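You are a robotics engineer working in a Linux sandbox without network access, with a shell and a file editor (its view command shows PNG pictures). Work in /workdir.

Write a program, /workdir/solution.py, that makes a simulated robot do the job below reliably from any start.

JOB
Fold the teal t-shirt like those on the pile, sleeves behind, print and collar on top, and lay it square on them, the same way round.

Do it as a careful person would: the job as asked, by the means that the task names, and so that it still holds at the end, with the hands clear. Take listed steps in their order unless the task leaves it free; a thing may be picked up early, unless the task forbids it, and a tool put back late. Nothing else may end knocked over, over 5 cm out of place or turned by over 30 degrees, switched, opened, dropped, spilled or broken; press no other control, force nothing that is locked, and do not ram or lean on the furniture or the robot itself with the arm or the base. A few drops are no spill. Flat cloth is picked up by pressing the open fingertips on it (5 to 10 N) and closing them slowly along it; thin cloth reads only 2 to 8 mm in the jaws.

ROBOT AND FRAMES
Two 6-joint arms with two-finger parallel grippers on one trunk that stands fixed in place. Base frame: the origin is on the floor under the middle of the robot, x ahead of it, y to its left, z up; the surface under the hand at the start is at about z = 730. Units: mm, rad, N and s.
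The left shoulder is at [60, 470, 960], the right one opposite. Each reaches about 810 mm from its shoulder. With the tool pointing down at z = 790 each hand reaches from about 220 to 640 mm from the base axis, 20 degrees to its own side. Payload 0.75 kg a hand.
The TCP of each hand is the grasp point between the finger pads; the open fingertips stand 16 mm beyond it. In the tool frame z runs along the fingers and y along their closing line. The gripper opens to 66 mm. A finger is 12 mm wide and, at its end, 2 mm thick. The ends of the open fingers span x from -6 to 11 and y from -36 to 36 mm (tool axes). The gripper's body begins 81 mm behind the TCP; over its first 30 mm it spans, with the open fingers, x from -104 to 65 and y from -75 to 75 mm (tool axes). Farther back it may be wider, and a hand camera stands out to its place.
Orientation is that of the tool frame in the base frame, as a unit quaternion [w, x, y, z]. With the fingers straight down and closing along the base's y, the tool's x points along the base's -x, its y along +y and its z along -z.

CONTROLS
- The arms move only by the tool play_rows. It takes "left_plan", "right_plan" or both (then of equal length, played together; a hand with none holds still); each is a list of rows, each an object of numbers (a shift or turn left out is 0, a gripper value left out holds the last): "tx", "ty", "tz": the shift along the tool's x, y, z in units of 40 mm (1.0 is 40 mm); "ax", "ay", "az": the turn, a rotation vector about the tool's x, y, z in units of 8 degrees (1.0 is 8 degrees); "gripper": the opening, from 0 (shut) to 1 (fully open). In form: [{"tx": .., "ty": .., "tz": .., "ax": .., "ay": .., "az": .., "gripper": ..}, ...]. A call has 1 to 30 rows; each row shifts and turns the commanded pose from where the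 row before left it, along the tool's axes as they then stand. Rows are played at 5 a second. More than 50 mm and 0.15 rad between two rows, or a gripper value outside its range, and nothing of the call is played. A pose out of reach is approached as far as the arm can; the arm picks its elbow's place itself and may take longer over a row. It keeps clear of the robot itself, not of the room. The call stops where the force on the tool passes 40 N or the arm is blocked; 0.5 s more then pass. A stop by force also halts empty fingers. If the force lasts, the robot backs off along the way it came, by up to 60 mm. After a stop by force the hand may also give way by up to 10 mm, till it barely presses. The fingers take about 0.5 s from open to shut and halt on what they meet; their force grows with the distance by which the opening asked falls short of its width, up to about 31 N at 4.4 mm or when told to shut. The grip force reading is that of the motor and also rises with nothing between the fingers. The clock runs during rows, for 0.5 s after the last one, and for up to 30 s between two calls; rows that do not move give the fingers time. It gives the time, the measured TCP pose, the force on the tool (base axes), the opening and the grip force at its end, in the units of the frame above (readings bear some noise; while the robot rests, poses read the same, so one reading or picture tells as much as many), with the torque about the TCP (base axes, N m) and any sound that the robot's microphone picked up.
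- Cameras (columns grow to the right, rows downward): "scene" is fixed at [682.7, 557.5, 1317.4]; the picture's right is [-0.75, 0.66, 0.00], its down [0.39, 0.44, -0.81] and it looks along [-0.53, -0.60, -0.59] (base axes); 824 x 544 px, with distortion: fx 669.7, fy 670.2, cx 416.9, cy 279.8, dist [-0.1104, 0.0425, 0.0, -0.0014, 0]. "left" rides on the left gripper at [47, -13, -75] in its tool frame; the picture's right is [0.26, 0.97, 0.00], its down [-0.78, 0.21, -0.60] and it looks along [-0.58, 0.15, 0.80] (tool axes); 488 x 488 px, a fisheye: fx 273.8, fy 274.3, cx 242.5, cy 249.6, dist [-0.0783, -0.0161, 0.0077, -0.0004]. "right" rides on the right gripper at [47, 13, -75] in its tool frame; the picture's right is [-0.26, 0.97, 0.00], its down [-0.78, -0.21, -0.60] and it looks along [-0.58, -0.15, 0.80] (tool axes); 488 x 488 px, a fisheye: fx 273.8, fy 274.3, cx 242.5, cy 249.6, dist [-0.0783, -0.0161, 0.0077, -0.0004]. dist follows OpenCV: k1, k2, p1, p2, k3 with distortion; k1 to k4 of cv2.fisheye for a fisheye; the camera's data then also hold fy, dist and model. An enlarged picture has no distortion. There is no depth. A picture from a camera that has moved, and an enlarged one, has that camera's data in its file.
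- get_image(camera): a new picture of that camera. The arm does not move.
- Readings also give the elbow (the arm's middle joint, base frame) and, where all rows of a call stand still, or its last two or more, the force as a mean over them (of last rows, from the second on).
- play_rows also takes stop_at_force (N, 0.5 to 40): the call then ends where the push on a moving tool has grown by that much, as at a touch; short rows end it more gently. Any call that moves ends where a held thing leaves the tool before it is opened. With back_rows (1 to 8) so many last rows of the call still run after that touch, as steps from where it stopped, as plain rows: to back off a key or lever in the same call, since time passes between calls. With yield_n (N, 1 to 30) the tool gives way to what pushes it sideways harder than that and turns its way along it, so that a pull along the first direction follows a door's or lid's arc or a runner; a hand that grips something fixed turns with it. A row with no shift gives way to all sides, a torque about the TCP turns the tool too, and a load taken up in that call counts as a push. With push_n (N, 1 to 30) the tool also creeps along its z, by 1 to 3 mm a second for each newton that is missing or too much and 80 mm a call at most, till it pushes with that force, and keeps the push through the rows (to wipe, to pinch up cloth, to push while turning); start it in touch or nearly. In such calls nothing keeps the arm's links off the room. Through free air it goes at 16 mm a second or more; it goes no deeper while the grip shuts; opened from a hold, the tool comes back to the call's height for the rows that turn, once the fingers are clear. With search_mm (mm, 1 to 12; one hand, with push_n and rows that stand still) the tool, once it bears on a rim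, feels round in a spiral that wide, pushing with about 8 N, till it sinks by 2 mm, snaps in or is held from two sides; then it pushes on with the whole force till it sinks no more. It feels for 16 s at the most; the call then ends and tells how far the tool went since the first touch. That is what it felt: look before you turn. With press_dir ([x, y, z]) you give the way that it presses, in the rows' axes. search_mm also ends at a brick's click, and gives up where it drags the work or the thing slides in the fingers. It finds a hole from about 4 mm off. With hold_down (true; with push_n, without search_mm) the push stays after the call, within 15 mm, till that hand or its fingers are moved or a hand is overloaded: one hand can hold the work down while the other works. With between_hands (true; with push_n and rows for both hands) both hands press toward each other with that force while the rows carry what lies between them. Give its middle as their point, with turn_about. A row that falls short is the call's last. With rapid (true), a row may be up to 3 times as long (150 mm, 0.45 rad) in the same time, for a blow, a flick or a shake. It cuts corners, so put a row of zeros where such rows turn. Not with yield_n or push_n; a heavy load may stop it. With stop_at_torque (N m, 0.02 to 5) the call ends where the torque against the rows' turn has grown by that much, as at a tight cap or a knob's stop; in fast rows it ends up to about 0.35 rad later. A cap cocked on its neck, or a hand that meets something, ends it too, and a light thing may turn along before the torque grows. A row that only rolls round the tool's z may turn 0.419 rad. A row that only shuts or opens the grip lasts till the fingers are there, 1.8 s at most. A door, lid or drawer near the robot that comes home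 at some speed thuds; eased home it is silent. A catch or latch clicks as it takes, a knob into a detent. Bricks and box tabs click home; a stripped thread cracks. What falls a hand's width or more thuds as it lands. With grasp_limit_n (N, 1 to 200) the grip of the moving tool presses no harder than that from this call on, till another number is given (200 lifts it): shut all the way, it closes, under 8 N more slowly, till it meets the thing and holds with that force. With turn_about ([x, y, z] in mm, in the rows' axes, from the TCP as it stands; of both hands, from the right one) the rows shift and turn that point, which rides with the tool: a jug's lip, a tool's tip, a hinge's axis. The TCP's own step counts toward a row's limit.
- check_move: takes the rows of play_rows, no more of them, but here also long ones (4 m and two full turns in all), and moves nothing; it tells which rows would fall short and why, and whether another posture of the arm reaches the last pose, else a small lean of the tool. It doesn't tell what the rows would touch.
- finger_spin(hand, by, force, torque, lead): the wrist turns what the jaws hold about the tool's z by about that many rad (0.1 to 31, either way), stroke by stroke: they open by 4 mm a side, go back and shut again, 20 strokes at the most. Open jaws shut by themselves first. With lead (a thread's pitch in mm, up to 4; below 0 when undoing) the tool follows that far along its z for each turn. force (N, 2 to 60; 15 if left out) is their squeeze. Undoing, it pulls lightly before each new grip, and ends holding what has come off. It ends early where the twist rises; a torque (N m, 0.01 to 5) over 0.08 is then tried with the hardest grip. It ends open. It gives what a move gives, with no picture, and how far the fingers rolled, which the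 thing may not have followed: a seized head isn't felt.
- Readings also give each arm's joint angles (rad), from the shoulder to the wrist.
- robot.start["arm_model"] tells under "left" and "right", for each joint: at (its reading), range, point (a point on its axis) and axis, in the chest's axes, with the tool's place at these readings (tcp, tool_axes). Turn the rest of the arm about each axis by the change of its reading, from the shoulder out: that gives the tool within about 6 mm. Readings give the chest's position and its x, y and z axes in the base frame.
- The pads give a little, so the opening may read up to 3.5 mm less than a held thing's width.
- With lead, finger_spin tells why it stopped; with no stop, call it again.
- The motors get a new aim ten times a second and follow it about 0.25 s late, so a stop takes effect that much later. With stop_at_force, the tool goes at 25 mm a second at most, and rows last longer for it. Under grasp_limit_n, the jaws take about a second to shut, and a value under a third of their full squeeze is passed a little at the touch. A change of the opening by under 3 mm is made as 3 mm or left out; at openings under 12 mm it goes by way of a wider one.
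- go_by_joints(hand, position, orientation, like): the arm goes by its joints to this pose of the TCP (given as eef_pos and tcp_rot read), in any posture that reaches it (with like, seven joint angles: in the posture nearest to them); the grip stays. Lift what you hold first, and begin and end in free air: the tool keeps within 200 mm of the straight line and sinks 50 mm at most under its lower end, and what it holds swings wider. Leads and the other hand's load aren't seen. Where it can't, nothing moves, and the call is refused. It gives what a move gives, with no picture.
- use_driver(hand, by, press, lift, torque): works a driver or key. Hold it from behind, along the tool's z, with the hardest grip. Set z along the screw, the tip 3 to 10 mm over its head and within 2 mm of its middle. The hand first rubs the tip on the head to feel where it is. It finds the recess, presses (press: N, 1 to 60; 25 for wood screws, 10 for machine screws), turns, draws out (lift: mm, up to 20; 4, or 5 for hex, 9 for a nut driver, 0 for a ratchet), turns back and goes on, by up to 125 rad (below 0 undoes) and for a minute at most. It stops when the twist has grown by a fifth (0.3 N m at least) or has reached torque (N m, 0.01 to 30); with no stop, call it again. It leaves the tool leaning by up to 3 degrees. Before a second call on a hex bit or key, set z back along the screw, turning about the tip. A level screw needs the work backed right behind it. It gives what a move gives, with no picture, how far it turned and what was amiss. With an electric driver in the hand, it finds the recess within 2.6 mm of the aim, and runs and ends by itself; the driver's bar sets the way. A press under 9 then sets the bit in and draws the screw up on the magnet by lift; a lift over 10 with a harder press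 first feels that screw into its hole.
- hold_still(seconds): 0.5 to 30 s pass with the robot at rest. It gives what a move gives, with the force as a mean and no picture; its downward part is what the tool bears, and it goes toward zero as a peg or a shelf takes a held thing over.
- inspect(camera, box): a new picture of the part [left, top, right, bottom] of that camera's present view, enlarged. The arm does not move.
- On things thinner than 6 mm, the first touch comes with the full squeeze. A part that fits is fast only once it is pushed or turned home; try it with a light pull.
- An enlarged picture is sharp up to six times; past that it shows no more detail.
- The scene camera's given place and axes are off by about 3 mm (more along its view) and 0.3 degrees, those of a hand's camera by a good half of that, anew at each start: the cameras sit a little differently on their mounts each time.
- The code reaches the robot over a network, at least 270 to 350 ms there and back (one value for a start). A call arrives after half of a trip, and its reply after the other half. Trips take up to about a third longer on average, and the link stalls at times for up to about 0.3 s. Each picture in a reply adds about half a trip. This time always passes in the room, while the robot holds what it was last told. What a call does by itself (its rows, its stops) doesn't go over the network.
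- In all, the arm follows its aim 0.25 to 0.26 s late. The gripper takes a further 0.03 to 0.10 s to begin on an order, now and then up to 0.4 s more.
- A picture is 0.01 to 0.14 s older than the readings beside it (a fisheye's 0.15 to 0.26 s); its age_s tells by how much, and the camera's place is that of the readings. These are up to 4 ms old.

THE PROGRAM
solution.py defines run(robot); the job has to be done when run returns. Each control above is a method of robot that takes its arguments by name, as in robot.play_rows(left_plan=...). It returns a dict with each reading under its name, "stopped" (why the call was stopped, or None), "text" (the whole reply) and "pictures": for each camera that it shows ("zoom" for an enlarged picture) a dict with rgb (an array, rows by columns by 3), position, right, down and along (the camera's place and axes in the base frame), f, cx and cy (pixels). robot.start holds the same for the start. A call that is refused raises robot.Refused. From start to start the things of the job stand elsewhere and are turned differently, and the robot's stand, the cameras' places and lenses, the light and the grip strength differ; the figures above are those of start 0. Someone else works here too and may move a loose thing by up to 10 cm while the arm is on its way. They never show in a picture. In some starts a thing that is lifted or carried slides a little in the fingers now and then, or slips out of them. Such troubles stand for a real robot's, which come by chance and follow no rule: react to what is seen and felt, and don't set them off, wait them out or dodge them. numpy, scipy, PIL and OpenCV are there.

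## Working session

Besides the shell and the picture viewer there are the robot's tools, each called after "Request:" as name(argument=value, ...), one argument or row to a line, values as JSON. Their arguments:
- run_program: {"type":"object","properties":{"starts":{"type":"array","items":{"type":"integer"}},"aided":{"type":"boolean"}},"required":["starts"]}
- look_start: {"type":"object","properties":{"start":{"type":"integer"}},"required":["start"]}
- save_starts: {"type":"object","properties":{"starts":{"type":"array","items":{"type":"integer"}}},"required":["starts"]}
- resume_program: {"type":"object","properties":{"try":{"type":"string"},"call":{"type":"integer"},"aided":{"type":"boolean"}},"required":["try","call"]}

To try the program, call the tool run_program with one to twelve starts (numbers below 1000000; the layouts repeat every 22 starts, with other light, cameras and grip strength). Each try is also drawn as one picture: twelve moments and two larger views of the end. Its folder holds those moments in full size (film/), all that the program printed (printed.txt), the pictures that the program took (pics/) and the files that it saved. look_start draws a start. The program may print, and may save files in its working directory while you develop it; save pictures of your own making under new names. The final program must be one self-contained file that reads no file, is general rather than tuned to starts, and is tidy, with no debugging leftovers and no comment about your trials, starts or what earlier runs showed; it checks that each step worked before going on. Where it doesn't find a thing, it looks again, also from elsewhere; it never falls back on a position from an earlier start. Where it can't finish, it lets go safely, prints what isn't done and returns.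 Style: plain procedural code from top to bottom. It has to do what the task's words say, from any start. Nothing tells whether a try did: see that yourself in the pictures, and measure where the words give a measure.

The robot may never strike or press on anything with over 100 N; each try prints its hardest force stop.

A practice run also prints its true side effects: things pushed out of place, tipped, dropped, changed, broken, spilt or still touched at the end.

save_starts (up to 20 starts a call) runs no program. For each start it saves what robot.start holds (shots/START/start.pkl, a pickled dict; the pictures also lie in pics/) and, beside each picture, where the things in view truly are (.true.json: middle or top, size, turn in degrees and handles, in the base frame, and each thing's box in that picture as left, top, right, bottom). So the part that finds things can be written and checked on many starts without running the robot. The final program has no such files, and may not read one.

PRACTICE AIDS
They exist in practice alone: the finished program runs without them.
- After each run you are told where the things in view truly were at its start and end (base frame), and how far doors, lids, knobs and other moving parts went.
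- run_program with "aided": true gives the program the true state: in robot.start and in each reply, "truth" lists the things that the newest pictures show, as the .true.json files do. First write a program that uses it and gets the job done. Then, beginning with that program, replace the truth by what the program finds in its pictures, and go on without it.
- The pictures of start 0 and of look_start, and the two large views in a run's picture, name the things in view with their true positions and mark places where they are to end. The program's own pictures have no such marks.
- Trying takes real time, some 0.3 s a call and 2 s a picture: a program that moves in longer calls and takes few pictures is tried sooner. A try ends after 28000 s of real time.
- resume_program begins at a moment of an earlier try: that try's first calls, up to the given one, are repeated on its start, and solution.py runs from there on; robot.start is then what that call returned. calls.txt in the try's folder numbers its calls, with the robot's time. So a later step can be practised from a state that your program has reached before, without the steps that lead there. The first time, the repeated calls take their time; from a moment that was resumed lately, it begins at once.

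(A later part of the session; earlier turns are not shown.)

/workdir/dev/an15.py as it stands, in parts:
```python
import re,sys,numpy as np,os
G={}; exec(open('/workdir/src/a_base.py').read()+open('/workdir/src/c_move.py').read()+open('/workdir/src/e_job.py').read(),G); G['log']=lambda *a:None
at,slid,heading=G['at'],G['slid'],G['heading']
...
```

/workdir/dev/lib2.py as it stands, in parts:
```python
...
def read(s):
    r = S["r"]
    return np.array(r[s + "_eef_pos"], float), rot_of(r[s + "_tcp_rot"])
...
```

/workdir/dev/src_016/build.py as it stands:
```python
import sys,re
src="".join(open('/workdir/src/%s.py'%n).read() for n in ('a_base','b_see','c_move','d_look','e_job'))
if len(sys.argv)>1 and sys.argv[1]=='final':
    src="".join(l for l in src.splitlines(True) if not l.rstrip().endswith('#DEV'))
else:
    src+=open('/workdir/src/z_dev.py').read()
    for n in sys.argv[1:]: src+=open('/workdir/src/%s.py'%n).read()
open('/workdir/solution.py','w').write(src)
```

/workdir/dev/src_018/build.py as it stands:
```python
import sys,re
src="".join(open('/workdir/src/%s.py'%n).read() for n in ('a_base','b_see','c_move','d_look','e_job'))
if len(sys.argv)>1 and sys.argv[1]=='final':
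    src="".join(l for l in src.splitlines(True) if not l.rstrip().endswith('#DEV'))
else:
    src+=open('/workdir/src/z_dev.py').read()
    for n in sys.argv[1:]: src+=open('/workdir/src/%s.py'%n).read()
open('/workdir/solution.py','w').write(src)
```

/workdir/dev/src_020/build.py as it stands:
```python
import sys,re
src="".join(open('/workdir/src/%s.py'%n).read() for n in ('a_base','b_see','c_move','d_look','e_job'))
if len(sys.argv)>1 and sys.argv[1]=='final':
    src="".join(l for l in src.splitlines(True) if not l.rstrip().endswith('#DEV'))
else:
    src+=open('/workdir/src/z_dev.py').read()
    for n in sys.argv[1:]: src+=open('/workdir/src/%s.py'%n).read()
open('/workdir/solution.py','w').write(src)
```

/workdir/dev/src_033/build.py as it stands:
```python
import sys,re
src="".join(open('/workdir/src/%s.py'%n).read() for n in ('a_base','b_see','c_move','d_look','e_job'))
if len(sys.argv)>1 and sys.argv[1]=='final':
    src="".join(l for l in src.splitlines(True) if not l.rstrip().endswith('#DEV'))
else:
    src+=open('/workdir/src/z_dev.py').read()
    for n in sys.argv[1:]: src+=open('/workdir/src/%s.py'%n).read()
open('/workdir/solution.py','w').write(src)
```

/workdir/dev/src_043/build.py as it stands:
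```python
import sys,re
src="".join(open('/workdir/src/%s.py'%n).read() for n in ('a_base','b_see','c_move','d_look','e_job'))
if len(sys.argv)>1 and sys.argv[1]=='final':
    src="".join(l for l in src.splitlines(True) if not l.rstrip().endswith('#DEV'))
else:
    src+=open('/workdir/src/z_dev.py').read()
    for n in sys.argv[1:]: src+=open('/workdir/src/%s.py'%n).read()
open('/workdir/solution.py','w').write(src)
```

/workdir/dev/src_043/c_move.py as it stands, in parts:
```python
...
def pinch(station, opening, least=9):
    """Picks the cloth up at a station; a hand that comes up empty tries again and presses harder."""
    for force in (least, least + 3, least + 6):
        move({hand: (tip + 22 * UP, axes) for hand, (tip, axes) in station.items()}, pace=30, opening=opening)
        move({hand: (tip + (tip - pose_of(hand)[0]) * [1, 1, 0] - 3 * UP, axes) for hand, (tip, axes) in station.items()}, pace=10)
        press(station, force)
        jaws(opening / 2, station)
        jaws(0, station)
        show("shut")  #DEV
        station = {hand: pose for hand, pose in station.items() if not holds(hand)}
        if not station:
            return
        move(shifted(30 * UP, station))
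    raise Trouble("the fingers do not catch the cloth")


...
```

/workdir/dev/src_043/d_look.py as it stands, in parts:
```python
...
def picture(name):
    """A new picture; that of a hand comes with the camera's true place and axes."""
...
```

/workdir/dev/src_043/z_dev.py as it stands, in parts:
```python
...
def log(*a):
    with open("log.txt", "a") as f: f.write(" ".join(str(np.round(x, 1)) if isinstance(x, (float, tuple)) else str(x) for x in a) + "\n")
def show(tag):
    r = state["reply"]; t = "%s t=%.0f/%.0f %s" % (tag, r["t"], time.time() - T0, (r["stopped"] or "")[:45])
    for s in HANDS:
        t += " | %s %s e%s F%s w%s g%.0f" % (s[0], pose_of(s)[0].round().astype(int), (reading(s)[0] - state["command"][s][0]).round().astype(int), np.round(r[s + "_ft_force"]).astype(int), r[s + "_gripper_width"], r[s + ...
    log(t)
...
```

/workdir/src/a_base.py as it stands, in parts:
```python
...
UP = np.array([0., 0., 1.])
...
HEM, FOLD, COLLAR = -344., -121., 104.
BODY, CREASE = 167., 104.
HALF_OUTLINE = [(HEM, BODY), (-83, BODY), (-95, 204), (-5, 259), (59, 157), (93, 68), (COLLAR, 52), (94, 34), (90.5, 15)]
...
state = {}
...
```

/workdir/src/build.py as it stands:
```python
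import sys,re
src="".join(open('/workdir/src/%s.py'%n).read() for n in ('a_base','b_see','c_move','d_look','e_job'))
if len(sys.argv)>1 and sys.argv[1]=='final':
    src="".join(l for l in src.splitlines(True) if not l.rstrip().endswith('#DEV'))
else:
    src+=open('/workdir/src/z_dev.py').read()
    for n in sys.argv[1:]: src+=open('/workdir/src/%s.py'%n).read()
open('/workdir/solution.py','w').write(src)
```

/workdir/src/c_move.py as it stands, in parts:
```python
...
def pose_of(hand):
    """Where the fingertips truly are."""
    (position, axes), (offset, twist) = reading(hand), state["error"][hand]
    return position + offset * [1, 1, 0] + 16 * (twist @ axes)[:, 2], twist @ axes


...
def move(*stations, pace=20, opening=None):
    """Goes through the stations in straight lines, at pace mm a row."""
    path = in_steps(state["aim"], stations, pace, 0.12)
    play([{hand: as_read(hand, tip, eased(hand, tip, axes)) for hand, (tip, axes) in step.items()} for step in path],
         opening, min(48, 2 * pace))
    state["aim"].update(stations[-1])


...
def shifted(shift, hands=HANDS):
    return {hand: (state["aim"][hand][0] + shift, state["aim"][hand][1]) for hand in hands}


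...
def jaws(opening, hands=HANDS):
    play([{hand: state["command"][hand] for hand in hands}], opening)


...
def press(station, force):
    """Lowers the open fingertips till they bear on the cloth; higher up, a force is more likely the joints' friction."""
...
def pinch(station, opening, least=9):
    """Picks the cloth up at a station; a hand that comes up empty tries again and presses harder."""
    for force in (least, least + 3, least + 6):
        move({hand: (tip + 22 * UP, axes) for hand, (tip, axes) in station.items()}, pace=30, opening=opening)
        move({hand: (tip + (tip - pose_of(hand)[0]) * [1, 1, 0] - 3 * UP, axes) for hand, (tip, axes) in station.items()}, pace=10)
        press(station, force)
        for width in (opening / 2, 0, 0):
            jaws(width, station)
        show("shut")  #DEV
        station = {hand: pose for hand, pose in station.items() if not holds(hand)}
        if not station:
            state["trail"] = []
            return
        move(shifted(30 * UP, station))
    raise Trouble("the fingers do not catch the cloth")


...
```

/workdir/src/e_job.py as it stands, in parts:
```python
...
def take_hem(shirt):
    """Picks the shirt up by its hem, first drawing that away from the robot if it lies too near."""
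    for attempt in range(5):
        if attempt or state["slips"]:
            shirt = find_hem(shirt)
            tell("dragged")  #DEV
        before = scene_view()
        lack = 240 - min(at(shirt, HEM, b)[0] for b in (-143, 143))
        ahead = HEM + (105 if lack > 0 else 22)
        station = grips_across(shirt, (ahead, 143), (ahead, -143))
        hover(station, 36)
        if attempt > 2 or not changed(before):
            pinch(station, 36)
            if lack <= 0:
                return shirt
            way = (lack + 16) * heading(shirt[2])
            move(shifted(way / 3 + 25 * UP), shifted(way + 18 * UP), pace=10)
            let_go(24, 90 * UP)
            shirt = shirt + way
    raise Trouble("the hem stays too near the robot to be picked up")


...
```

```bash
cd /workdir/src; cat > z_grip.py <<'E'

def pinch(station, opening, least=9):
    move({hand: (tip + 22 * UP, axes) for hand, (tip, axes) in station.items()}, pace=30, opening=opening)
    move({hand: (tip + (tip - pose_of(hand)[0]) * [1, 1, 0] - 3 * UP, axes) for hand, (tip, axes) in station.items()}, pace=10)
    press(station, least)
    mode = int(abs(state["reply"]["left_eef_pos"][0]) * 10) % 3
    log("MODE", mode)
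    jaws(opening / 2); show("half")
    if mode == 0:
        jaws(0); show("shut"); log(state["reply"]["text"])
        for i in range(4): jaws(0); show("wait")
    if mode == 1:
        jaws(9); show("nine")
        move(shifted(4 * UP), opening=0); show("up4shut")
        jaws(0); show("wait")
    if mode == 2:
        jaws(0); show("shut")
    for i in range(4):
        move(shifted(4 * UP)); show("up4")
    move(shifted(40 * UP)); show("up40"); picture("left"); picture("right")
    raise SystemExit
_run = run
def run(robot):
    try: _run(robot)
    except SystemExit: pass
E
python3 build.py z_grip
```

```text
(no output)
```

Request:
run_program(
  starts=[242,243,244,247,248,250,251,252,241],
  aided=true,
)

```text
start 242: the program ran to its end; ended at 32 s after 26 calls; force stops 0; side effects: tee is still touched; picture: runs/045_start242/film.png
truly, at the start (base frame, mm): teal t-shirt middle [442.0, 136.0, 732.0], its own corners (two of the hem, then the upper outer ends) [[184.0, 13.0, 732.0], [244.0, 341.0, 732.0], [600.0, 364.0, 733.0], [510.0, -133.0, 733.0]], the middle of its top edge [642.0, 100.0, 732.0], 100% lying open; folded teal t-shirt middle [444.0, -310.0, 761.0], turned -88.0 degrees; folded teal t-shirt middle [455.0, -317.0, 740.0], turned -91.0 degrees
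truly, at the end (base frame, mm): teal t-shirt middle [422.0, 142.0, 738.0], its own corners (two of the hem, then the upper outer ends) [[203.0, 9.0, 732.0], [264.0, 334.0, 732.0], [560.0, 377.0, 733.0], [492.0, -122.0, 733.0]], the middle of its top edge [612.0, 117.0, 732.0], 94% lying open; folded teal t-shirt middle [444.0, -310.0, 761.0], turned -88.0 degrees; folded teal t-shirt middle [455.0, -317.0, 740.0], turned -91.0 degrees

start 243: the program ran to its end; ended at 32 s after 22 calls; force stops 0; side effects: tee is still touched; picture: runs/045_start243/film.png
truly, at the start (base frame, mm): teal t-shirt middle [442.0, 139.0, 732.0], its own corners (two of the hem, then the upper outer ends) [[248.0, -70.0, 732.0], [182.0, 257.0, 732.0], [504.0, 409.0, 733.0], [604.0, -85.0, 733.0]], the middle of its top edge [641.0, 179.0, 732.0], 100% lying open; folded teal t-shirt middle [386.0, -346.0, 761.0], turned -75.0 degrees; folded teal t-shirt middle [400.0, -345.0, 740.0], turned -78.0 degrees
truly, at the end (base frame, mm): teal t-shirt middle [423.0, 134.0, 738.0], its own corners (two of the hem, then the upper outer ends) [[268.0, -63.0, 732.0], [210.0, 263.0, 732.0], [479.0, 400.0, 733.0], [573.0, -93.0, 733.0]], the middle of its top edge [610.0, 171.0, 732.0], 94% lying open; folded teal t-shirt middle [386.0, -346.0, 761.0], turned -75.0 degrees; folded teal t-shirt middle [400.0, -345.0, 740.0], turned -78.0 degrees

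start 244: the program ran to its end; ended at 29 s after 25 calls; force stops 0; side effects: tee is still touched; picture: runs/045_start244/film.png
truly, at the start (base frame, mm): teal t-shirt middle [415.0, 166.0, 732.0], its own corners (two of the hem, then the upper outer ends) [[188.0, -7.0, 732.0], [179.0, 326.0, 732.0], [523.0, 422.0, 733.0], [537.0, -83.0, 733.0]], the middle of its top edge [618.0, 172.0, 732.0], 100% lying open; folded teal t-shirt middle [310.0, -302.0, 761.0], turned -85.0 degrees; folded teal t-shirt middle [324.0, -307.0, 740.0], turned -88.0 degrees
truly, at the end (base frame, mm): teal t-shirt middle [395.0, 166.0, 740.0], its own corners (two of the hem, then the upper outer ends) [[210.0, -4.0, 732.0], [209.0, 327.0, 734.0], [493.0, 419.0, 732.0], [506.0, -82.0, 732.0]], the middle of its top edge [585.0, 172.0, 732.0], 92% lying open; folded teal t-shirt middle [310.0, -302.0, 761.0], turned -85.0 degrees; folded teal t-shirt middle [324.0, -307.0, 740.0], turned -88.0 degrees

start 247: the program ran to its end; ended at 31 s after 26 calls; force stops 0; side effects: tee is still touched; picture: runs/045_start247/film.png
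truly, at the start (base frame, mm): teal t-shirt middle [450.0, 81.0, 732.0], its own corners (two of the hem, then the upper outer ends) [[196.0, -49.0, 732.0], [246.0, 281.0, 732.0], [602.0, 313.0, 733.0], [525.0, -186.0, 733.0]], the middle of its top edge [651.0, 50.0, 732.0], 100% lying open; folded teal t-shirt middle [332.0, -309.0, 761.0], turned -104.0 degrees; folded teal t-shirt middle [339.0, -321.0, 740.0], turned -107.0 degrees
truly, at the end (base frame, mm): teal t-shirt middle [430.0, 85.0, 738.0], its own corners (two of the hem, then the upper outer ends) [[220.0, -54.0, 732.0], [270.0, 273.0, 732.0], [565.0, 322.0, 732.0], [502.0, -177.0, 733.0]], the middle of its top edge [619.0, 62.0, 732.0], 93% lying open; folded teal t-shirt middle [332.0, -309.0, 761.0], turned -104.0 degrees; folded teal t-shirt middle [339.0, -321.0, 740.0], turned -107.0 degrees

start 248: the program ran to its end; ended at 30 s after 25 calls; force stops 0; side effects: tee is still touched; picture: runs/045_start248/film.png
truly, at the start (base frame, mm): teal t-shirt middle [485.0, 154.0, 732.0], its own corners (two of the hem, then the upper outer ends) [[214.0, 64.0, 732.0], [313.0, 382.0, 732.0], [670.0, 361.0, 733.0], [519.0, -121.0, 733.0]], the middle of its top edge [678.0, 94.0, 732.0], 100% lying open; folded teal t-shirt middle [320.0, -328.0, 761.0], turned -83.0 degrees; folded teal t-shirt middle [333.0, -330.0, 740.0], turned -85.0 degrees
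truly, at the end (base frame, mm): teal t-shirt middle [467.0, 160.0, 737.0], its own corners (two of the hem, then the upper outer ends) [[230.0, 57.0, 732.0], [329.0, 374.0, 734.0], [638.0, 373.0, 732.0], [503.0, -111.0, 733.0]], the middle of its top edge [654.0, 109.0, 732.0], 97% lying open; folded teal t-shirt middle [320.0, -328.0, 761.0], turned -83.0 degrees; folded teal t-shirt middle [333.0, -330.0, 740.0], turned -85.0 degrees

start 250: the program ran to its end; ended at 31 s after 23 calls; force stops 0; side effects: tee is still touched; picture: runs/045_start250/film.png
truly, at the start (base frame, mm): teal t-shirt middle [465.0, 134.0, 732.0], its own corners (two of the hem, then the upper outer ends) [[277.0, -80.0, 732.0], [202.0, 244.0, 732.0], [520.0, 406.0, 733.0], [634.0, -85.0, 733.0]], the middle of its top edge [662.0, 180.0, 732.0], 100% lying open; folded teal t-shirt middle [506.0, -344.0, 761.0], turned -119.0 degrees
truly, at the end (base frame, mm): teal t-shirt middle [448.0, 130.0, 738.0], its own corners (two of the hem, then the upper outer ends) [[290.0, -70.0, 732.0], [238.0, 258.0, 732.0], [498.0, 397.0, 732.0], [603.0, -94.0, 732.0]], the middle of its top edge [636.0, 169.0, 732.0], 94% lying open; folded teal t-shirt middle [506.0, -344.0, 761.0], turned -119.0 degrees; folded teal t-shirt middle [510.0, -351.0, 740.0], turned -121.0 degrees

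start 251: the program ran to its end; ended at 31 s after 22 calls; force stops 0; side effects: tee is still touched; picture: runs/045_start251/film.png
truly, at the start (base frame, mm): teal t-shirt middle [475.0, 129.0, 732.0], its own corners (two of the hem, then the upper outer ends) [[267.0, -67.0, 732.0], [224.0, 264.0, 732.0], [556.0, 394.0, 733.0], [622.0, -106.0, 733.0]], the middle of its top edge [676.0, 155.0, 732.0], 100% lying open; folded teal t-shirt middle [436.0, -325.0, 761.0], turned -78.0 degrees; folded teal t-shirt middle [450.0, -324.0, 740.0], turned -81.0 degrees
truly, at the end (base frame, mm): teal t-shirt middle [455.0, 128.0, 738.0], its own corners (two of the hem, then the upper outer ends) [[286.0, -58.0, 739.0], [245.0, 257.0, 743.0], [523.0, 392.0, 732.0], [596.0, -104.0, 732.0]], the middle of its top edge [644.0, 157.0, 732.0], 94% lying open; folded teal t-shirt middle [436.0, -325.0, 761.0], turned -78.0 degrees; folded teal t-shirt middle [450.0, -324.0, 740.0], turned -81.0 degrees

start 252: the program ran to its end; ended at 32 s after 22 calls; force stops 0; side effects: tee is still touched; picture: runs/045_start252/film.png
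truly, at the start (base frame, mm): teal t-shirt middle [472.0, 117.0, 732.0], its own corners (two of the hem, then the upper outer ends) [[283.0, -97.0, 732.0], [209.0, 228.0, 732.0], [527.0, 389.0, 733.0], [640.0, -103.0, 733.0]], the middle of its top edge [670.0, 163.0, 732.0], 100% lying open; folded teal t-shirt middle [468.0, -322.0, 761.0], turned -71.0 degrees; folded teal t-shirt middle [481.0, -323.0, 740.0], turned -74.0 degrees
truly, at the end (base frame, mm): teal t-shirt middle [452.0, 111.0, 738.0], its own corners (two of the hem, then the upper outer ends) [[296.0, -88.0, 732.0], [236.0, 237.0, 732.0], [506.0, 378.0, 733.0], [605.0, -113.0, 733.0]], the middle of its top edge [639.0, 149.0, 732.0], 94% lying open; folded teal t-shirt middle [468.0, -322.0, 761.0], turned -71.0 degrees; folded teal t-shirt middle [481.0, -323.0, 740.0], turned -74.0 degrees

start 241: the program ran to its end; ended at 35 s after 26 calls; force stops 0; side effects: tee is still touched; picture: runs/045_start241/film.png
truly, at the start (base frame, mm): teal t-shirt middle [498.0, 131.0, 732.0], its own corners (two of the hem, then the upper outer ends) [[273.0, -43.0, 732.0], [261.0, 290.0, 732.0], [604.0, 387.0, 733.0], [622.0, -117.0, 733.0]], the middle of its top edge [701.0, 138.0, 732.0], 100% lying open; folded teal t-shirt middle [532.0, -352.0, 761.0], turned -97.0 degrees; folded teal t-shirt middle [541.0, -367.0, 740.0], turned -100.0 degrees
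truly, at the end (base frame, mm): teal t-shirt middle [475.0, 126.0, 737.0], its own corners (two of the hem, then the upper outer ends) [[277.0, -49.0, 754.0], [254.0, 281.0, 765.0], [585.0, 379.0, 733.0], [594.0, -122.0, 732.0]], the middle of its top edge [676.0, 131.0, 732.0], 100% lying open; folded teal t-shirt middle [532.0, -352.0, 761.0], turned -97.0 degrees; folded teal t-shirt middle [541.0, -367.0, 740.0], turned -100.0 degrees
```

```bash
cd /workdir/runs; for d in 045_*; do echo "$d $(grep MODE $d/log.txt)"; grep "^half\|^shut\|^wait\|^nine\|^up4\|^STOP" $d/log.txt | sed 's/\/[0-9]* *| l \[.* \([0-9]*\)\] e.*F\[.* \(-*[0-9]*\)\]\(.*\) | r \[.* \([0-9]*\)\] e.*F\[.* \(-*[0-9]*\)\]/ z\1 f\2\3 , z\4 f\5/' | sed 's/F\[//' | tr '\n' ';' | cut -c1-520; echo; done; grep -A12 "^shut" 045_*242/log.txt | head -16 | cut -c1-300
```

```text
045_start241 MODE 0
half t=18 z733 f13 w16.2 g1 , z733 f11 w16.5 g1;shut t=24 z733 f12 w7.8 g4 , z733 f11 w6.2 g4;wait t=24 z733 f11 w7.8 g4 , z733 f10 w6.2 g4;wait t=26 z733 f11 w7.8 g4 , z733 f11 w6.2 g4;wait t=27 z733 f11 w7.8 g3 , z733 f12 w6.2 g4;wait t=28 z733 f11 w7.8 g3 , z733 f11 w6.2 g4;up4 t=29 z733 f2 w7.6 g3 , z733 f7 w6.2 g4;up4 t=30 z733 f-5 w2.5 g21 , z733 f3 w5.9 g3;up4 t=32 z734 f-10 w2.5 g21 , z733 f0 w3.4 g28;up4 t=33 z738 f-9 w2.5 g21 , z733 f-3 w3.4 g28;up40 t=34 z778 f-9 w2.5 g21 , z761 f-7 w3.4 g28;

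045_start242 MODE 0
half t=19 z732 f14 w16.9 g2 , z735 f11 w16.4 g1;shut t=20 z732 f15 w3.4 g34 , z735 f10 w3.4 g33;wait t=22 z732 f16 w3.4 g33 , z735 f10 w3.4 g33;wait t=23 z732 f16 w3.4 g33 , z735 f12 w3.4 g33;wait t=24 z732 f14 w3.4 g33 , z735 f10 w3.4 g33;wait t=25 z732 f14 w3.4 g33 , z734 f12 w3.4 g33;up4 t=26 z732 f6 w3.4 g33 , z735 f8 w3.4 g33;up4 t=27 z733 f-1 w3.4 g33 , z735 f3 w3.4 g33;up4 t=28 z733 f-5 w3.4 g34 , z735 f2 w3.4 g33;up4 t=29 z734 f-10 w3.4 g33 , z735 f-1 w3.4 g33;up40 t=31 z773 f-9 w3.4 g33 , z762 f-7 w3.1 g33

045_start243 MODE 2
half t=19 z733 f11 w17.5 g1 , z735 f12 w16.9 g1;shut t=24 z732 f9 w4.6 g10 , z734 f12 w7.1 g4;up4 t=26 z733 f2 w4.6 g10 , z734 f9 w7.1 g4;up4 t=27 z733 f-4 w4.6 g10 , z735 f5 w3.4 g31;up4 t=28 z733 f-10 w4.6 g11 , z734 f2 w3.4 g31;up4 t=29 z737 f-10 w4.5 g10 , z734 f-2 w3.4 g31;up40 t=31 z775 f-8 w4.5 g10 , z762 f-7 w3.4 g31;

045_start244 MODE 1
half t=18 z733 f18 w17.4 g2 , z733 f11 w17.2 g2;nine t=20 z733 f17 w7.2 g6 , z733 f10 w7.6 g4;up4shut t=21 z733 f4 w4.2 g7 , z733 f7 w5.0 g6;wait t=22 z733 f2 w4.0 g7 , z733 f8 w5.0 g6;up4 t=23 z733 f-6 w3.8 g6 , z733 f6 w5.0 g6;up4 t=24 z735 f-11 w3.8 g6 , z733 f2 w5.0 g6;up4 t=25 z739 f-11 w3.8 g6 , z733 f0 w4.9 g6;up4 t=26 z743 f-12 w3.8 g5 , z733 f-2 w4.9 g7;up40 t=28 z781 f-11 w3.8 g6 , z762 f-7 w4.7 g5;

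045_start247 MODE 0
half t=18 z731 f13 w18.2 g1 , z733 f10 w16.2 g1;shut t=20 z731 f13 w3.7 g20 , z733 f10 w3.8 g21;wait t=21 z731 f14 w3.5 g20 , z733 f11 w3.8 g20;wait t=22 z731 f13 w3.5 g20 , z733 f11 w3.8 g20;wait t=23 z731 f13 w3.5 g20 , z733 f10 w3.8 g20;wait t=24 z731 f13 w3.5 g20 , z733 f10 w3.8 g20;up4 t=25 z731 f8 w3.5 g20 , z733 f8 w3.8 g20;up4 t=26 z731 f-1 w3.5 g20 , z733 f4 w3.8 g20;up4 t=27 z732 f-5 w3.5 g20 , z733 f0 w3.8 g20;up4 t=28 z733 f-8 w3.5 g20 , z733 f-3 w3.8 g20;up40 t=30 z772 f-8 w3.5 g20 , z765 f-8 w3.7 g20;

045_start248 MODE 1
half t=19 z732 f16 w17.3 g2 , z731 f10 w16.5 g1;nine t=21 z733 f15 w8.5 g1 , z731 f10 w7.9 g5;up4shut t=22 z733 f7 w2.0 g33 , z731 f5 w5.4 g6;wait t=23 z733 f7 w2.0 g33 , z731 f7 w5.4 g6;up4 t=24 z733 f2 w2.0 g33 , z731 f3 w5.4 g6;up4 t=25 z733 f-3 w2.0 g33 , z731 f1 w5.4 g6;up4 t=26 z734 f-8 w2.0 g33 , z731 f-1 w5.4 g6;up4 t=27 z736 f-9 w2.0 g33 , z731 f-2 w5.3 g6;up40 t=29 z774 f-8 w2.0 g33 , z756 f-7 w5.3 g6;

045_start250 MODE 2
half t=18 z731 f12 w16.3 g1 , z730 f10 w17.0 g1;shut t=23 z731 f14 w6.4 g3 , z731 f10 w7.7 g4;up4 t=24 z731 f4 w6.4 g3 , z731 f6 w7.7 g3;up4 t=26 z732 f-1 w2.2 g23 , z731 f3 w7.4 g3;up4 t=27 z732 f-6 w2.2 g23 , z730 f1 w7.4 g3;up4 t=28 z734 f-10 w2.2 g23 , z731 f-2 w7.4 g2;up40 t=30 z772 f-10 w2.2 g23 , z758 f-7 w3.8 g22;

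045_start251 MODE 2
half t=17 z732 f11 w16.5 g1 , z732 f11 w17.2 g2;shut t=23 z731 f13 w8.3 g5 , z732 f10 w7.5 g5;up4 t=24 z731 f5 w8.2 g4 , z732 f7 w7.5 g4;up4 t=26 z732 f-2 w3.5 g25 , z733 f5 w3.2 g30;up4 t=27 z732 f-6 w3.4 g25 , z733 f0 w3.2 g29;up4 t=28 z733 f-9 w3.4 g24 , z733 f-2 w3.2 g30;up40 t=29 z773 f-9 w3.4 g25 , z759 f-7 w3.2 g29;

045_start252 MODE 2
half t=19 z734 f16 w17.9 g0 , z733 f11 w16.5 g1;shut t=25 z734 f16 w3.6 g33 , z733 f9 w8.1 g4;up4 t=26 z734 f7 w3.4 g32 , z733 f7 w8.1 g4;up4 t=27 z734 f1 w3.4 g33 , z733 f3 w3.6 g25;up4 t=28 z734 f-6 w3.4 g33 , z733 f2 w3.6 g26;up4 t=29 z736 f-8 w3.4 g33 , z733 f-3 w3.6 g26;up40 t=31 z774 f-8 w3.4 g33 , z761 f-7 w3.6 g25;

shut t=20/57  | l [345 297 732] e[ 7 -3  8] F[ 1  1 15] w3.4 g34 | r [291  19 735] e[ 4  6 14] F[-1 -2 10] w3.4 g33
t: 20.3
left_eef_pos: [341.0, 297.8, 748.0]
left_tcp_rot: [-0.001, 0.761, 0.648, -0.02]
left_ft_force: [0.6, 0.8, 15.2]
left_mean force: [1.12, 0.68, 15.15]
left_torque: [0.03, -0.21, -0.03]
left_gripper_width: 3.4
left_grip_force: 33.6
left_joint angles: [0.527, 0.436, 0.0, 2.175, 0.07, 0.546, -1.264]
left_elbow: [216.1, 379.0, 1207.0]
right_eef_pos: [285.8, 24.7, 750.5]
right_tcp_rot: [0.028, -0.611, 0.791, 0.031]
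```

```bash
cd /workdir/dev; cat an17.py; python3 an17.py ../runs/043_* | tail -22; grep -n "TO_AND_FRO =" -A2 ../runs/043_start230/solution.py; grep -n "^VARS" -A9 ../runs/042_start214/solution.py; python3 an17.py ../runs/042_* | tail -16
```

```text
import re,sys,numpy as np,collections
exec(open('/workdir/src/a_base.py').read())
D=collections.defaultdict(list); seq={}
for d in sys.argv[1:]:
    n=d.split('start')[1]; seq[n]=[]
    for l in open(d+'/log.txt'):
        if l.startswith('V '):
            v=np.array(eval(l[l.index('['):]),float); S=v[20:23]
            for j in (0,2,4,6,8,10,12,14,17): v[j:j+2]=at(S,*v[j:j+2])[:2]
            D[l.split()[1]].append((n,v)); seq[n].append((l.split()[1],v))
f=lambda v:' '.join('%4.0f'%x for x in v)
print('                 nearA     farA      nearB     farB      hemB      slvB      neck      L              R')
for k,r in D.items():
    M=np.array([v for n,v in r]); print(k.ljust(6),'%2d'%len(r),'mean',f(M.mean(0)[:20])); print('          sd  ',f(M.std(0)[:20]))
    W=np.vstack([(lambda m:(m-m.mean(0))*np.sqrt(len(m)/max(len(m)-1,1)))(np.array([v for m,v in r if m==n])) for n in seq if any(m==n for m,v in r)]); print('        within',f(np.sqrt((W**2).mean(0))[:20]))
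for j,nm in ((5,'nearB'),(7,'farB')):
    print(nm,list(seq))
    for k,r in D.items(): print(k.ljust(6),' |'.join(''.join('%5.0f'%v[j] for m,v in r if m==n) for n in seq))
print('slab turn per lay'); 
for n in seq: print(n,f([v[22] for k,v in seq[n]]),'| Lz',f([v[16] for k,v in seq[n]][:5]))
high     -75  -75 |  -87  -90 |  -97  -81 |  -82  -85 |  -82  -74 |  -84  -89 |  -93  -90 |  -76  -87 |  -79  -67 |  -72  -76 |  -93  -91 |
quick    -72  -70 |  -83  -79 |  -84  -73 |  -68  -78 |  -79  -73 |  -74  -79 |  -87  -82 |  -74  -78 |  -85  -76 |  -75  -79 |  -83  -91 |
farB ['221', '222', '223', '224', '225', '226', '227', '228', '230', '231', '232', '241']
nodip    -75  -87 |  -87  -84 |  -85  -78 |  -87  -88 |  -74  -71 |  -95  -91 |  -85  -92 |  -76  -86 |  -76  -78 |  -87  -71 |  -67  -76 |
far      -87  -87 |  -96  -85 |  -91  -80 |  -84  -93 |  -68  -70 |  -96 -102 |  -96  -91 |  -85  -85 |  -86  -81 |  -87  -79 |  -51  -83 |
A        -85  -88 |  -87  -85 |  -92  -79 |  -80  -92 |  -74  -70 |  -93  -91 |  -94  -90 |  -87  -76 |  -79  -80 |  -84  -66 |  -79  -84 |
short    -98  -87 |  -96  -96 |  -69  -71 |  -96 -100 |  -77  -78 |  -95  -97 |  -84  -72 |  -89  -85 | -109  -97 |  -94  -88 |  -94  -83 |
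high     -76  -77 |  -88  -82 |  -83  -83 |  -86  -92 |  -72  -71 |  -92  -93 |  -94  -85 |  -77  -85 |  -77  -80 |  -88  -63 |  -49  -90 |
quick    -78  -89 |  -91  -93 |  -92  -83 |  -79  -89 |  -80  -75 |  -94  -91 |  -96  -91 |  -86  -84 |  -89  -86 |  -84  -65 |  -86  -86 |
slab turn per lay
221    0    0   -1   -1   -1   -1   -2   -2   -2   -2   -2   -2 | Lz   15   15   15   15   16
222   -1   -1   -1   -2   -2   -2   -2   -2   -2   -2   -2   -2 | Lz   11   12   12   12   12
223   -1   -1   -1   -1   -1   -1   -1   -1   -1   -1   -1   -1 | Lz   16   17   16   17   16
224    0    0   -1   -1   -1   -1   -1   -1   -1   -1   -1   -1 | Lz   14   15   15   15   15
225    0    0   -2   -2   -2   -2   -2   -3   -3   -3   -3   -3 | Lz   15   15   15   15   16
226   -1   -1   -1   -1   -1   -1   -1   -1   -1   -1   -1   -1 | Lz   13   13   14   14   14
227   -1   -1   -1   -1   -1   -1   -1   -1   -1   -1   -1   -1 | Lz    9   10   10    9    8
228   -1   -1   -1   -1   -1   -1   -1   -1   -1   -1   -1   -1 | Lz   12   12   12   12   12
230   -1   -2   -2   -2   -2   -2   -3   -3   -3   -3   -3   -3 | Lz   20   20   21   21   21
231   -2   -4   -6   -8  -10  -12  -14  -16  -19  -22  -24  -25 | Lz   16   16   16   16   16
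232    0    0    0   -1   -2   -3   -5   -6   -8  -10  -12  -13 | Lz   17   17   16   16   16
241  | Lz 
705:TO_AND_FRO = [((150, 320), (150, 320)), ((110, 240), (110, 240)), ((70, 222), (70, 216)), ((-100, 217), (-100, 211)),
706-              ((-106, 190), (-106, 190)), ((-96, 170), (-96, 170)), ((30, 64), (30, 62)), ((78, 25), (78, 22))]
707-
1003:VARS = {
1004- "base": (both(R0 + BACK, L0 + BACK), 12),
1005- "fast": (both(R0 + BACK, L0 + BACK), 26),
1006- "long": (both([(110, 335), (75, 262), (45, 240)] + R0[2:] + BACK, [(110, 335), (75, 262), (45, 240)] + L0[2:] + BACK), 12),
1007- "steep": (both([(44, 335), (8, 278), (-35, 228), (-82, 170), (-72, 150)] + BACK), 12),
1008- "low": (both([(150, 320), (110, 235), (70, 212), (-100, 204), (-106, 186), (-96, 168)] + BACK), 12),
1009- "arc": (both(R0 + [(-40, 150), (20, 105), (60, 55), (78, 22)], L0 + [(-40, 150), (20, 105), (60, 55), (78, 22)]), 12),
1010- "flat": (both(R0[:4] + [(-95, 150), (-40, 80), (30, 45), (78, 22)], L0[:4] + [(-88, 150), (-40, 80), (30, 45), (78, 22)]), 12),
1011-}
1012-REPEAT = 2
base     -99  -83 |  -96  -54 |  -83  -64 |  -80  -74 |  -75 -103 | -100  -73 |  -82  -76 | -106  -60 |  -73  -72 | -102  -52 |  -46  -48 |  -98 -108
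low      -90  -91 |  -62  -61 |  -75  -77 |  -81  -84 |  -90  -80 |  -73  -71 |  -82  -61 |  -72  -73 |  -75  -82 |  -85  -81 |  -70  -76 |  -86  -89
fast     -87  -89 |  -55  -60 |  -88  -67 |  -89  -84 |  -95 -100 |  -96  -79 |  -91  -75 |  -68  -69 |  -71  -75 |  -94  -77 |  -82  -67 |  -82  -76
slab turn per lay
210   -2   -2   -4   -4   -4   -5   -5   -8   -8   -8   -9  -11  -14  -14 | Lz   15   15   15   16   17
211   -1   -1   -1   -1   -1   -1   -1   -1   -1   -1   -1   -1   -1   -1 | Lz   16   14   16   16   17
212   -3   -3   -3   -4   -4   -4   -4   -4   -4   -4   -4   -4   -5   -5 | Lz   15   18   18   19   19
213   -2   -2   -2   -2   -3   -3   -3   -3   -3   -4   -4   -4   -4   -4 | Lz   14   15   15   14   15
214    0    0    0   -1   -1   -1   -1   -1   -1   -1   -1   -1   -1   -1 | Lz   13   13   19   13   13
215   -1   -1   -2   -2   -3   -4   -5   -6   -7   -8   -8   -9   -9  -10 | Lz   17   17   17   22   17
216   -2   -2   -3   -4   -4   -4   -5   -5   -6   -8   -8  -10  -10  -13 | Lz   17   17   18   16   21
217    0    0    0    0    0    0    0    0    0    0   -1   -1   -1   -1 | Lz   18   16   17   20   18
218    0    0    0    0    0    0    0    0    0    0    0    0    0    0 | Lz   15   15   14   15   15
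219    0    0   -1   -1   -2   -3   -4   -5   -8  -11  -12  -15  -18  -18 | Lz   13   13   13   14   13
220    1    1    1    1    1    1    1    1    1    1    1    1    0    0 | Lz   13   12   13   12   12
229    0    0    0    0    0    0    0    0    0    0    0    0    0    0 | Lz   17   14   14   15   13
```

```bash
cd /workdir/dev; python3 an17.py ../runs/043_* | head -19 | cut -c1-130; grep -n "^VARS" -A8 ../runs/043_start230/solution.py | cut -c1-150 | tail -7
```

```text
                 nearA     farA      nearB     farB      hemB      slvB      neck      L              R
nodip  22 mean -105   85  111   73 -104  -79  104  -82   50   12   23   67  111    5  -89   82   15   70   76   27
          sd      7    5   14   14   10    7   11    7   16   10   13    7    7    6    4    3    3    4    4    3
        within    3    3    5    5    5    5    5    6   10    6    5    4    3    3    2    3    1    2    2    1
far    22 mean -105   85  112   73 -104  -84  102  -85   50    5   22   59  110    5  -89   82   15   70   76   27
          sd      8    5   14   14   10    8   12   11   15   13   16   10    6    7    4    3    3    4    3    3
        within    3    2    5    5    8    5    6    8   11    4    8    5    3    3    2    3    1    2    3    1
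A      22 mean -104   86  111   74 -105  -78  101  -83   49   11   23   66  111    5  -89   83   15   71   77   27
          sd      7    5   15   14   13    5   12    7   14   10   14    7    7    7    4    3    3    4    4    3
        within    3    3    6    7    5    4    5    6    8    4    7    5    2    3    2    3    1    2    3    1
short  22 mean -105   85  112   73 -100  -74  101  -89   60    3   49   47  111    5  -89   82   15   71   76   27
          sd      8    6   15   15   12   11   12   10   23   14   23   15    7    6    4    4    3    4    3    3
        within    3    3    4    5   10    6    6    5   10    8   17   13    2    3    2    4    1    2    3    2
high   22 mean -104   85  111   74 -103  -83  103  -81   45   10   19   64  110    5  -88   82   15   71   76   27
          sd      8    5   15   14   14    8   13   10   16   10   16    8    8    7    5    4    3    4    3    3
        within    3    2    6    5    7    5    8   11    7    6    9    4    4    3    3    2    1    2    1    1
quick  22 mean -105   85  111   74 -104  -78  100  -86   49   12   28   65  111    5  -88   82   15   70   76   27
          sd      8    4   15   13   12    6   11    7   13   10   12    6    7    7    4    4    3    4    3    2
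        within    3    2    8    9    5    5    5    6    8    4    6    4    2    2    2    2    1    2    2    1
1005- "far": (T[:2] + pts((70, 208), (-114, 203), dl=5) + pts((-118, 188), (-106, 170), dl=0) + T[6:], 12),
1006- "high": (T[:2] + pts((70, 226), (-88, 221), dl=5) + T[4:], 12),
1007- "short": (pts((90, 335), (70, 250), dl=0) + pts((40, 216)) + T[3:], 12),
1008- "quick": (T, 20),
1009- "nodip": (T[:4] + pts((-85, 170), dl=0) + T[6:], 12),
1010-}
1011-REPEAT = 2
```

```bash
cd /workdir/src; python3 - <<'E'
import re
def sub(f,a,b):
    s=open(f).read(); assert s.count(a)==1,(f,a,s.count(a)); open(f,'w').write(s.replace(a,b))
sub('a_base.py','BODY, CREASE = 167., 104.','BODY, CREASE = 167., 98.')
sub('c_move.py','''    """Picks the cloth up at a station; a hand that comes up empty tries again and presses harder."""
''','''    """Picks the cloth up at a station; a hand that comes up empty tries again and presses harder.

    Pressed on the table the fingers may stick short of shut, so the hands ease off slowly before they lift.
    """
''')
sub('c_move.py','''        for width in (opening / 2, 0, 0):
            jaws(width, station)
''','''        jaws(opening / 2, station)
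        jaws(0, station)
        move(shifted(24 * UP, station), pace=3)
''')
sub('c_move.py','''        move(shifted(30 * UP, station))
    raise''','''        move(shifted(15 * UP, station))
    raise''')
sub('e_job.py','move(shifted(way / 3 + 25 * UP), shifted(way + 18 * UP), pace=10)','move(shifted(way / 3 + 2 * UP), shifted(way - 6 * UP), pace=10)')
sub('e_job.py','''TO_AND_FRO = [((150, 320), (150, 320)), ((110, 240), (110, 240)), ((70, 222), (70, 216)), ((-100, 217), (-100, 211)),
              ((-106, 190), (-106, 190)), ((-96, 170), (-96, 170)), ((30, 64), (30, 62)), ((78, 30), (78, 22))]''','''TO_AND_FRO = [((150, 317), (150, 317)), ((110, 237), (110, 237)), ((70, 219), (70, 213)), ((-107, 213), (-107, 207)),
              ((-112, 186), (-112, 186)), ((-101, 167), (-101, 167)), ((26, 64), (26, 62)), ((73, 30), (73, 22))]''')
E
python3 build.py
```

```text
(no output)
```

Request:
run_program(
  starts=[275,276,277,278,279,280,281,282,283,284,267,273],
  aided=true,
)

```text
start 275: the program ran to its end; ended at 354 s after 199 calls; force stops 0; side effects: none; picture: runs/046_start275/film.png
truly, at the start (base frame, mm): teal t-shirt middle [501.0, 135.0, 732.0], its own corners (two of the hem, then the upper outer ends) [[248.0, 4.0, 732.0], [296.0, 334.0, 732.0], [652.0, 368.0, 733.0], [577.0, -131.0, 732.0]], the middle of its top edge [702.0, 105.0, 732.0], 100% lying open
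truly, at the end (base frame, mm): teal t-shirt middle [492.0, -359.0, 783.0], its own corners (two of the hem, then the upper outer ends) [[573.0, -286.0, 784.0], [551.0, -339.0, 775.0], [521.0, -299.0, 773.0], [531.0, -392.0, 781.0]], the middle of its top edge [605.0, -354.0, 777.0], 28% lying open; folded teal t-shirt middle [505.0, -352.0, 761.0], turned -86.0 degrees; folded teal t-shirt middle [516.0, -349.0, 740.0], turned -86.0 degrees; mixing dish middle [372.0, -750.0, 928.0], turned 0.0 degrees

start 276: the program ran to its end; ended at 298 s after 181 calls; force stops 0; side effects: none; picture: runs/046_start276/film.png
truly, at the start (base frame, mm): teal t-shirt middle [456.0, 154.0, 732.0], its own corners (two of the hem, then the upper outer ends) [[250.0, -44.0, 732.0], [203.0, 286.0, 732.0], [534.0, 420.0, 733.0], [605.0, -80.0, 733.0]], the middle of its top edge [657.0, 182.0, 732.0], 100% lying open; folded teal t-shirt middle [384.0, -312.0, 761.0], turned -115.0 degrees; folded teal t-shirt middle [389.0, -318.0, 740.0], turned -118.0 degrees
truly, at the end (base frame, mm): teal t-shirt middle [353.0, -288.0, 783.0], its own corners (two of the hem, then the upper outer ends) [[457.0, -290.0, 773.0], [414.0, -330.0, 773.0], [391.0, -259.0, 773.0], [366.0, -340.0, 781.0]], the middle of its top edge [462.0, -331.0, 773.0], 29% lying open; folded teal t-shirt middle [366.0, -294.0, 761.0], turned -111.0 degrees; folded teal t-shirt middle [379.0, -301.0, 740.0], turned -110.0 degrees

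start 277: the program ran to its end; ended at 331 s after 192 calls; force stops 0; side effects: none; picture: runs/046_start277/film.png
truly, at the start (base frame, mm): teal t-shirt middle [452.0, 151.0, 732.0], its own corners (two of the hem, then the upper outer ends) [[242.0, -42.0, 732.0], [202.0, 289.0, 732.0], [536.0, 415.0, 733.0], [596.0, -86.0, 733.0]], the middle of its top edge [653.0, 175.0, 732.0], 100% lying open; folded teal t-shirt middle [436.0, -301.0, 761.0], turned -75.0 degrees; folded teal t-shirt middle [449.0, -300.0, 740.0], turned -77.0 degrees
truly, at the end (base frame, mm): teal t-shirt middle [406.0, -324.0, 782.0], its own corners (two of the hem, then the upper outer ends) [[483.0, -230.0, 773.0], [482.0, -300.0, 774.0], [422.0, -271.0, 773.0], [430.0, -333.0, 783.0]], the middle of its top edge [510.0, -286.0, 776.0], 29% lying open; folded teal t-shirt middle [416.0, -309.0, 761.0], turned -69.0 degrees; folded teal t-shirt middle [429.0, -307.0, 740.0], turned -71.0 degrees

start 278: the program ran to its end; ended at 318 s after 179 calls; force stops 0; side effects: none; picture: runs/046_start278/film.png
truly, at the start (base frame, mm): teal t-shirt middle [450.0, 186.0, 732.0], its own corners (two of the hem, then the upper outer ends) [[246.0, -14.0, 732.0], [196.0, 315.0, 732.0], [525.0, 453.0, 733.0], [602.0, -46.0, 733.0]], the middle of its top edge [651.0, 217.0, 732.0], 100% lying open; folded teal t-shirt middle [411.0, -331.0, 761.0], turned -69.0 degrees; folded teal t-shirt middle [424.0, -333.0, 740.0], turned -71.0 degrees
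truly, at the end (base frame, mm): teal t-shirt middle [383.0, -340.0, 782.0], its own corners (two of the hem, then the upper outer ends) [[452.0, -277.0, 773.0], [443.0, -296.0, 773.0], [382.0, -266.0, 773.0], [423.0, -362.0, 781.0]], the middle of its top edge [495.0, -297.0, 773.0], 29% lying open; folded teal t-shirt middle [394.0, -332.0, 761.0], turned -63.0 degrees; folded teal t-shirt middle [405.0, -336.0, 740.0], turned -68.0 degrees; mixing dish middle [372.0, -750.0, 928.0], turned 0.0 degrees
truly, parts that move: top sink counter drawer slides from 0 (shut) to 475 (open) mm: 0 at the start, 0 to 0 on the way, 0 at the end; spray bottle trigger turns from 0 (shut) to 20 (open) degrees: -0 at the start, -0 to -0 on the way, -0 at the end

start 279: the program ran to its end; ended at 317 s after 182 calls; force stops 0; side effects: none; picture: runs/046_start279/film.png
truly, at the start (base frame, mm): teal t-shirt middle [456.0, 175.0, 732.0], its own corners (two of the hem, then the upper outer ends) [[221.0, 14.0, 732.0], [228.0, 347.0, 732.0], [577.0, 425.0, 733.0], [565.0, -80.0, 733.0]], the middle of its top edge [659.0, 170.0, 732.0], 100% lying open; folded teal t-shirt middle [395.0, -294.0, 761.0], turned -100.0 degrees; folded teal t-shirt middle [403.0, -309.0, 740.0], turned -102.0 degrees
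truly, at the end (base frame, mm): teal t-shirt middle [365.0, -280.0, 782.0], its own corners (two of the hem, then the upper outer ends) [[474.0, -239.0, 773.0], [427.0, -275.0, 775.0], [410.0, -230.0, 773.0], [378.0, -317.0, 781.0]], the middle of its top edge [481.0, -302.0, 773.0], 29% lying open; folded teal t-shirt middle [379.0, -287.0, 761.0], turned -101.0 degrees; folded teal t-shirt middle [390.0, -299.0, 740.0], turned -101.0 degrees; mixing dish middle [422.0, -700.0, 928.0], turned 0.0 degrees

start 280: the program ran to its end; ended at 343 s after 192 calls; force stops 0; side effects: none; picture: runs/046_start280/film.png
truly, at the start (base frame, mm): teal t-shirt middle [458.0, 129.0, 732.0], its own corners (two of the hem, then the upper outer ends) [[192.0, 26.0, 732.0], [275.0, 348.0, 732.0], [632.0, 345.0, 733.0], [506.0, -144.0, 733.0]], the middle of its top edge [654.0, 79.0, 732.0], 100% lying open; folded teal t-shirt middle [359.0, -337.0, 761.0], turned -58.0 degrees; folded teal t-shirt middle [371.0, -342.0, 740.0], turned -61.0 degrees
truly, at the end (base frame, mm): teal t-shirt middle [364.0, -333.0, 784.0], its own corners (two of the hem, then the upper outer ends) [[424.0, -236.0, 773.0], [430.0, -304.0, 773.0], [359.0, -280.0, 773.0], [390.0, -349.0, 781.0]], the middle of its top edge [464.0, -272.0, 773.0], 28% lying open; folded teal t-shirt middle [376.0, -326.0, 761.0], turned -60.0 degrees; folded teal t-shirt middle [385.0, -329.0, 740.0], turned -62.0 degrees

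start 281: the program ran to its end; ended at 357 s after 199 calls; force stops 0; side effects: none; picture: runs/046_start281/film.png
truly, at the start (base frame, mm): teal t-shirt middle [521.0, 149.0, 732.0], its own corners (two of the hem, then the upper outer ends) [[273.0, 8.0, 732.0], [308.0, 339.0, 732.0], [662.0, 388.0, 733.0], [609.0, -114.0, 733.0]], the middle of its top edge [723.0, 128.0, 732.0], 100% lying open; folded teal t-shirt middle [504.0, -320.0, 761.0], turned -89.0 degrees; folded teal t-shirt middle [515.0, -328.0, 740.0], turned -92.0 degrees
truly, at the end (base frame, mm): teal t-shirt middle [504.0, -304.0, 782.0], its own corners (two of the hem, then the upper outer ends) [[603.0, -241.0, 773.0], [585.0, -295.0, 773.0], [528.0, -244.0, 773.0], [524.0, -334.0, 782.0]], the middle of its top edge [616.0, -294.0, 776.0], 28% lying open; folded teal t-shirt middle [513.0, -306.0, 761.0], turned -83.0 degrees; folded teal t-shirt middle [516.0, -304.0, 740.0], turned -86.0 degrees; mixing dish middle [422.0, -700.0, 928.0], turned 0.0 degrees
truly, parts that move: spray bottle trigger turns from 0 (shut) to 20 (open) degrees: -0 at the start, -0 to -0 on the way, -0 at the end

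start 282: the program ran to its end; ended at 311 s after 171 calls; force stops 0; side effects: none; picture: runs/046_start282/film.png
truly, at the start (base frame, mm): teal t-shirt middle [481.0, 158.0, 732.0], its own corners (two of the hem, then the upper outer ends) [[254.0, -14.0, 732.0], [245.0, 319.0, 732.0], [589.0, 413.0, 733.0], [603.0, -91.0, 733.0]], the middle of its top edge [684.0, 163.0, 732.0], 100% lying open; folded teal t-shirt middle [417.0, -379.0, 761.0], turned -78.0 degrees; folded teal t-shirt middle [430.0, -378.0, 740.0], turned -81.0 degrees
truly, at the end (base frame, mm): teal t-shirt middle [381.0, -398.0, 783.0], its own corners (two of the hem, then the upper outer ends) [[450.0, -290.0, 773.0], [435.0, -345.0, 773.0], [377.0, -327.0, 773.0], [426.0, -397.0, 781.0]], the middle of its top edge [493.0, -373.0, 776.0], 28% lying open; folded teal t-shirt middle [398.0, -391.0, 761.0], turned -73.0 degrees; folded teal t-shirt middle [413.0, -388.0, 740.0], turned -73.0 degrees

start 283: the program ran to its end; ended at 341 s after 195 calls; force stops 0; side effects: none; picture: runs/046_start283/film.png
truly, at the start (base frame, mm): teal t-shirt middle [472.0, 106.0, 732.0], its own corners (two of the hem, then the upper outer ends) [[262.0, -87.0, 732.0], [223.0, 244.0, 732.0], [557.0, 370.0, 733.0], [616.0, -132.0, 733.0]], the middle of its top edge [673.0, 129.0, 732.0], 100% lying open; folded teal t-shirt middle [434.0, -321.0, 761.0], turned -74.0 degrees; folded teal t-shirt middle [447.0, -320.0, 740.0], turned -76.0 degrees
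truly, at the end (base frame, mm): teal t-shirt middle [411.0, -331.0, 784.0], its own corners (two of the hem, then the upper outer ends) [[486.0, -253.0, 773.0], [478.0, -295.0, 773.0], [408.0, -281.0, 773.0], [442.0, -347.0, 781.0]], the middle of its top edge [519.0, -294.0, 773.0], 28% lying open; folded teal t-shirt middle [414.0, -324.0, 761.0], turned -68.0 degrees; folded teal t-shirt middle [426.0, -325.0, 740.0], turned -70.0 degrees

start 284: the program ran to its end; ended at 302 s after 180 calls; force stops 0; side effects: none; picture: runs/046_start284/film.png
truly, at the start (base frame, mm): teal t-shirt middle [438.0, 57.0, 732.0], its own corners (two of the hem, then the upper outer ends) [[207.0, -111.0, 732.0], [206.0, 222.0, 732.0], [552.0, 310.0, 733.0], [553.0, -194.0, 733.0]], the middle of its top edge [641.0, 58.0, 732.0], 100% lying open; folded teal t-shirt middle [347.0, -303.0, 761.0], turned -74.0 degrees; folded teal t-shirt middle [360.0, -302.0, 740.0], turned -77.0 degrees
truly, at the end (base frame, mm): teal t-shirt middle [343.0, -310.0, 784.0], its own corners (two of the hem, then the upper outer ends) [[442.0, -228.0, 773.0], [401.0, -301.0, 773.0], [344.0, -262.0, 773.0], [384.0, -331.0, 781.0]], the middle of its top edge [457.0, -306.0, 773.0], 28% lying open; folded teal t-shirt middle [361.0, -305.0, 761.0], turned -83.0 degrees; folded teal t-shirt middle [376.0, -302.0, 740.0], turned -84.0 degrees

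start 267: the program ran to its end; ended at 360 s after 201 calls; force stops 0; side effects: none; picture: runs/046_start267/film.png
truly, at the start (base frame, mm): teal t-shirt middle [459.0, 137.0, 732.0], its own corners (two of the hem, then the upper outer ends) [[206.0, 5.0, 732.0], [254.0, 335.0, 732.0], [609.0, 371.0, 733.0], [537.0, -129.0, 733.0]], the middle of its top edge [660.0, 108.0, 732.0], 100% lying open
truly, at the end (base frame, mm): teal t-shirt middle [471.0, -378.0, 783.0], its own corners (two of the hem, then the upper outer ends) [[569.0, -354.0, 773.0], [536.0, -389.0, 774.0], [502.0, -341.0, 772.0], [486.0, -412.0, 782.0]], the middle of its top edge [588.0, -390.0, 774.0], 29% lying open; folded teal t-shirt middle [478.0, -374.0, 761.0], turned -99.0 degrees; folded teal t-shirt middle [482.0, -381.0, 740.0], turned -99.0 degrees

start 273: the program ran to its end; ended at 350 s after 192 calls; force stops 0; side effects: none; picture: runs/046_start273/film.png
truly, at the start (base frame, mm): teal t-shirt middle [475.0, 129.0, 732.0], its own corners (two of the hem, then the upper outer ends) [[267.0, -67.0, 732.0], [224.0, 264.0, 732.0], [556.0, 394.0, 733.0], [622.0, -106.0, 733.0]], the middle of its top edge [676.0, 155.0, 732.0], 100% lying open; folded teal t-shirt middle [436.0, -325.0, 761.0], turned -78.0 degrees; folded teal t-shirt middle [450.0, -324.0, 740.0], turned -81.0 degrees
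truly, at the end (base frame, mm): teal t-shirt middle [409.0, -323.0, 783.0], its own corners (two of the hem, then the upper outer ends) [[492.0, -271.0, 773.0], [475.0, -311.0, 773.0], [413.0, -272.0, 773.0], [437.0, -352.0, 782.0]], the middle of its top edge [525.0, -289.0, 773.0], 29% lying open; folded teal t-shirt middle [432.0, -317.0, 761.0], turned -75.0 degrees; folded teal t-shirt middle [442.0, -313.0, 740.0], turned -78.0 degrees; mixing dish middle [422.0, -750.0, 928.0], turned 0.0 degrees
truly, parts that move: spray bottle trigger turns from 0 (shut) to 20 (open) degrees: -0 at the start, -0 to -0 on the way, -0 at the end
```

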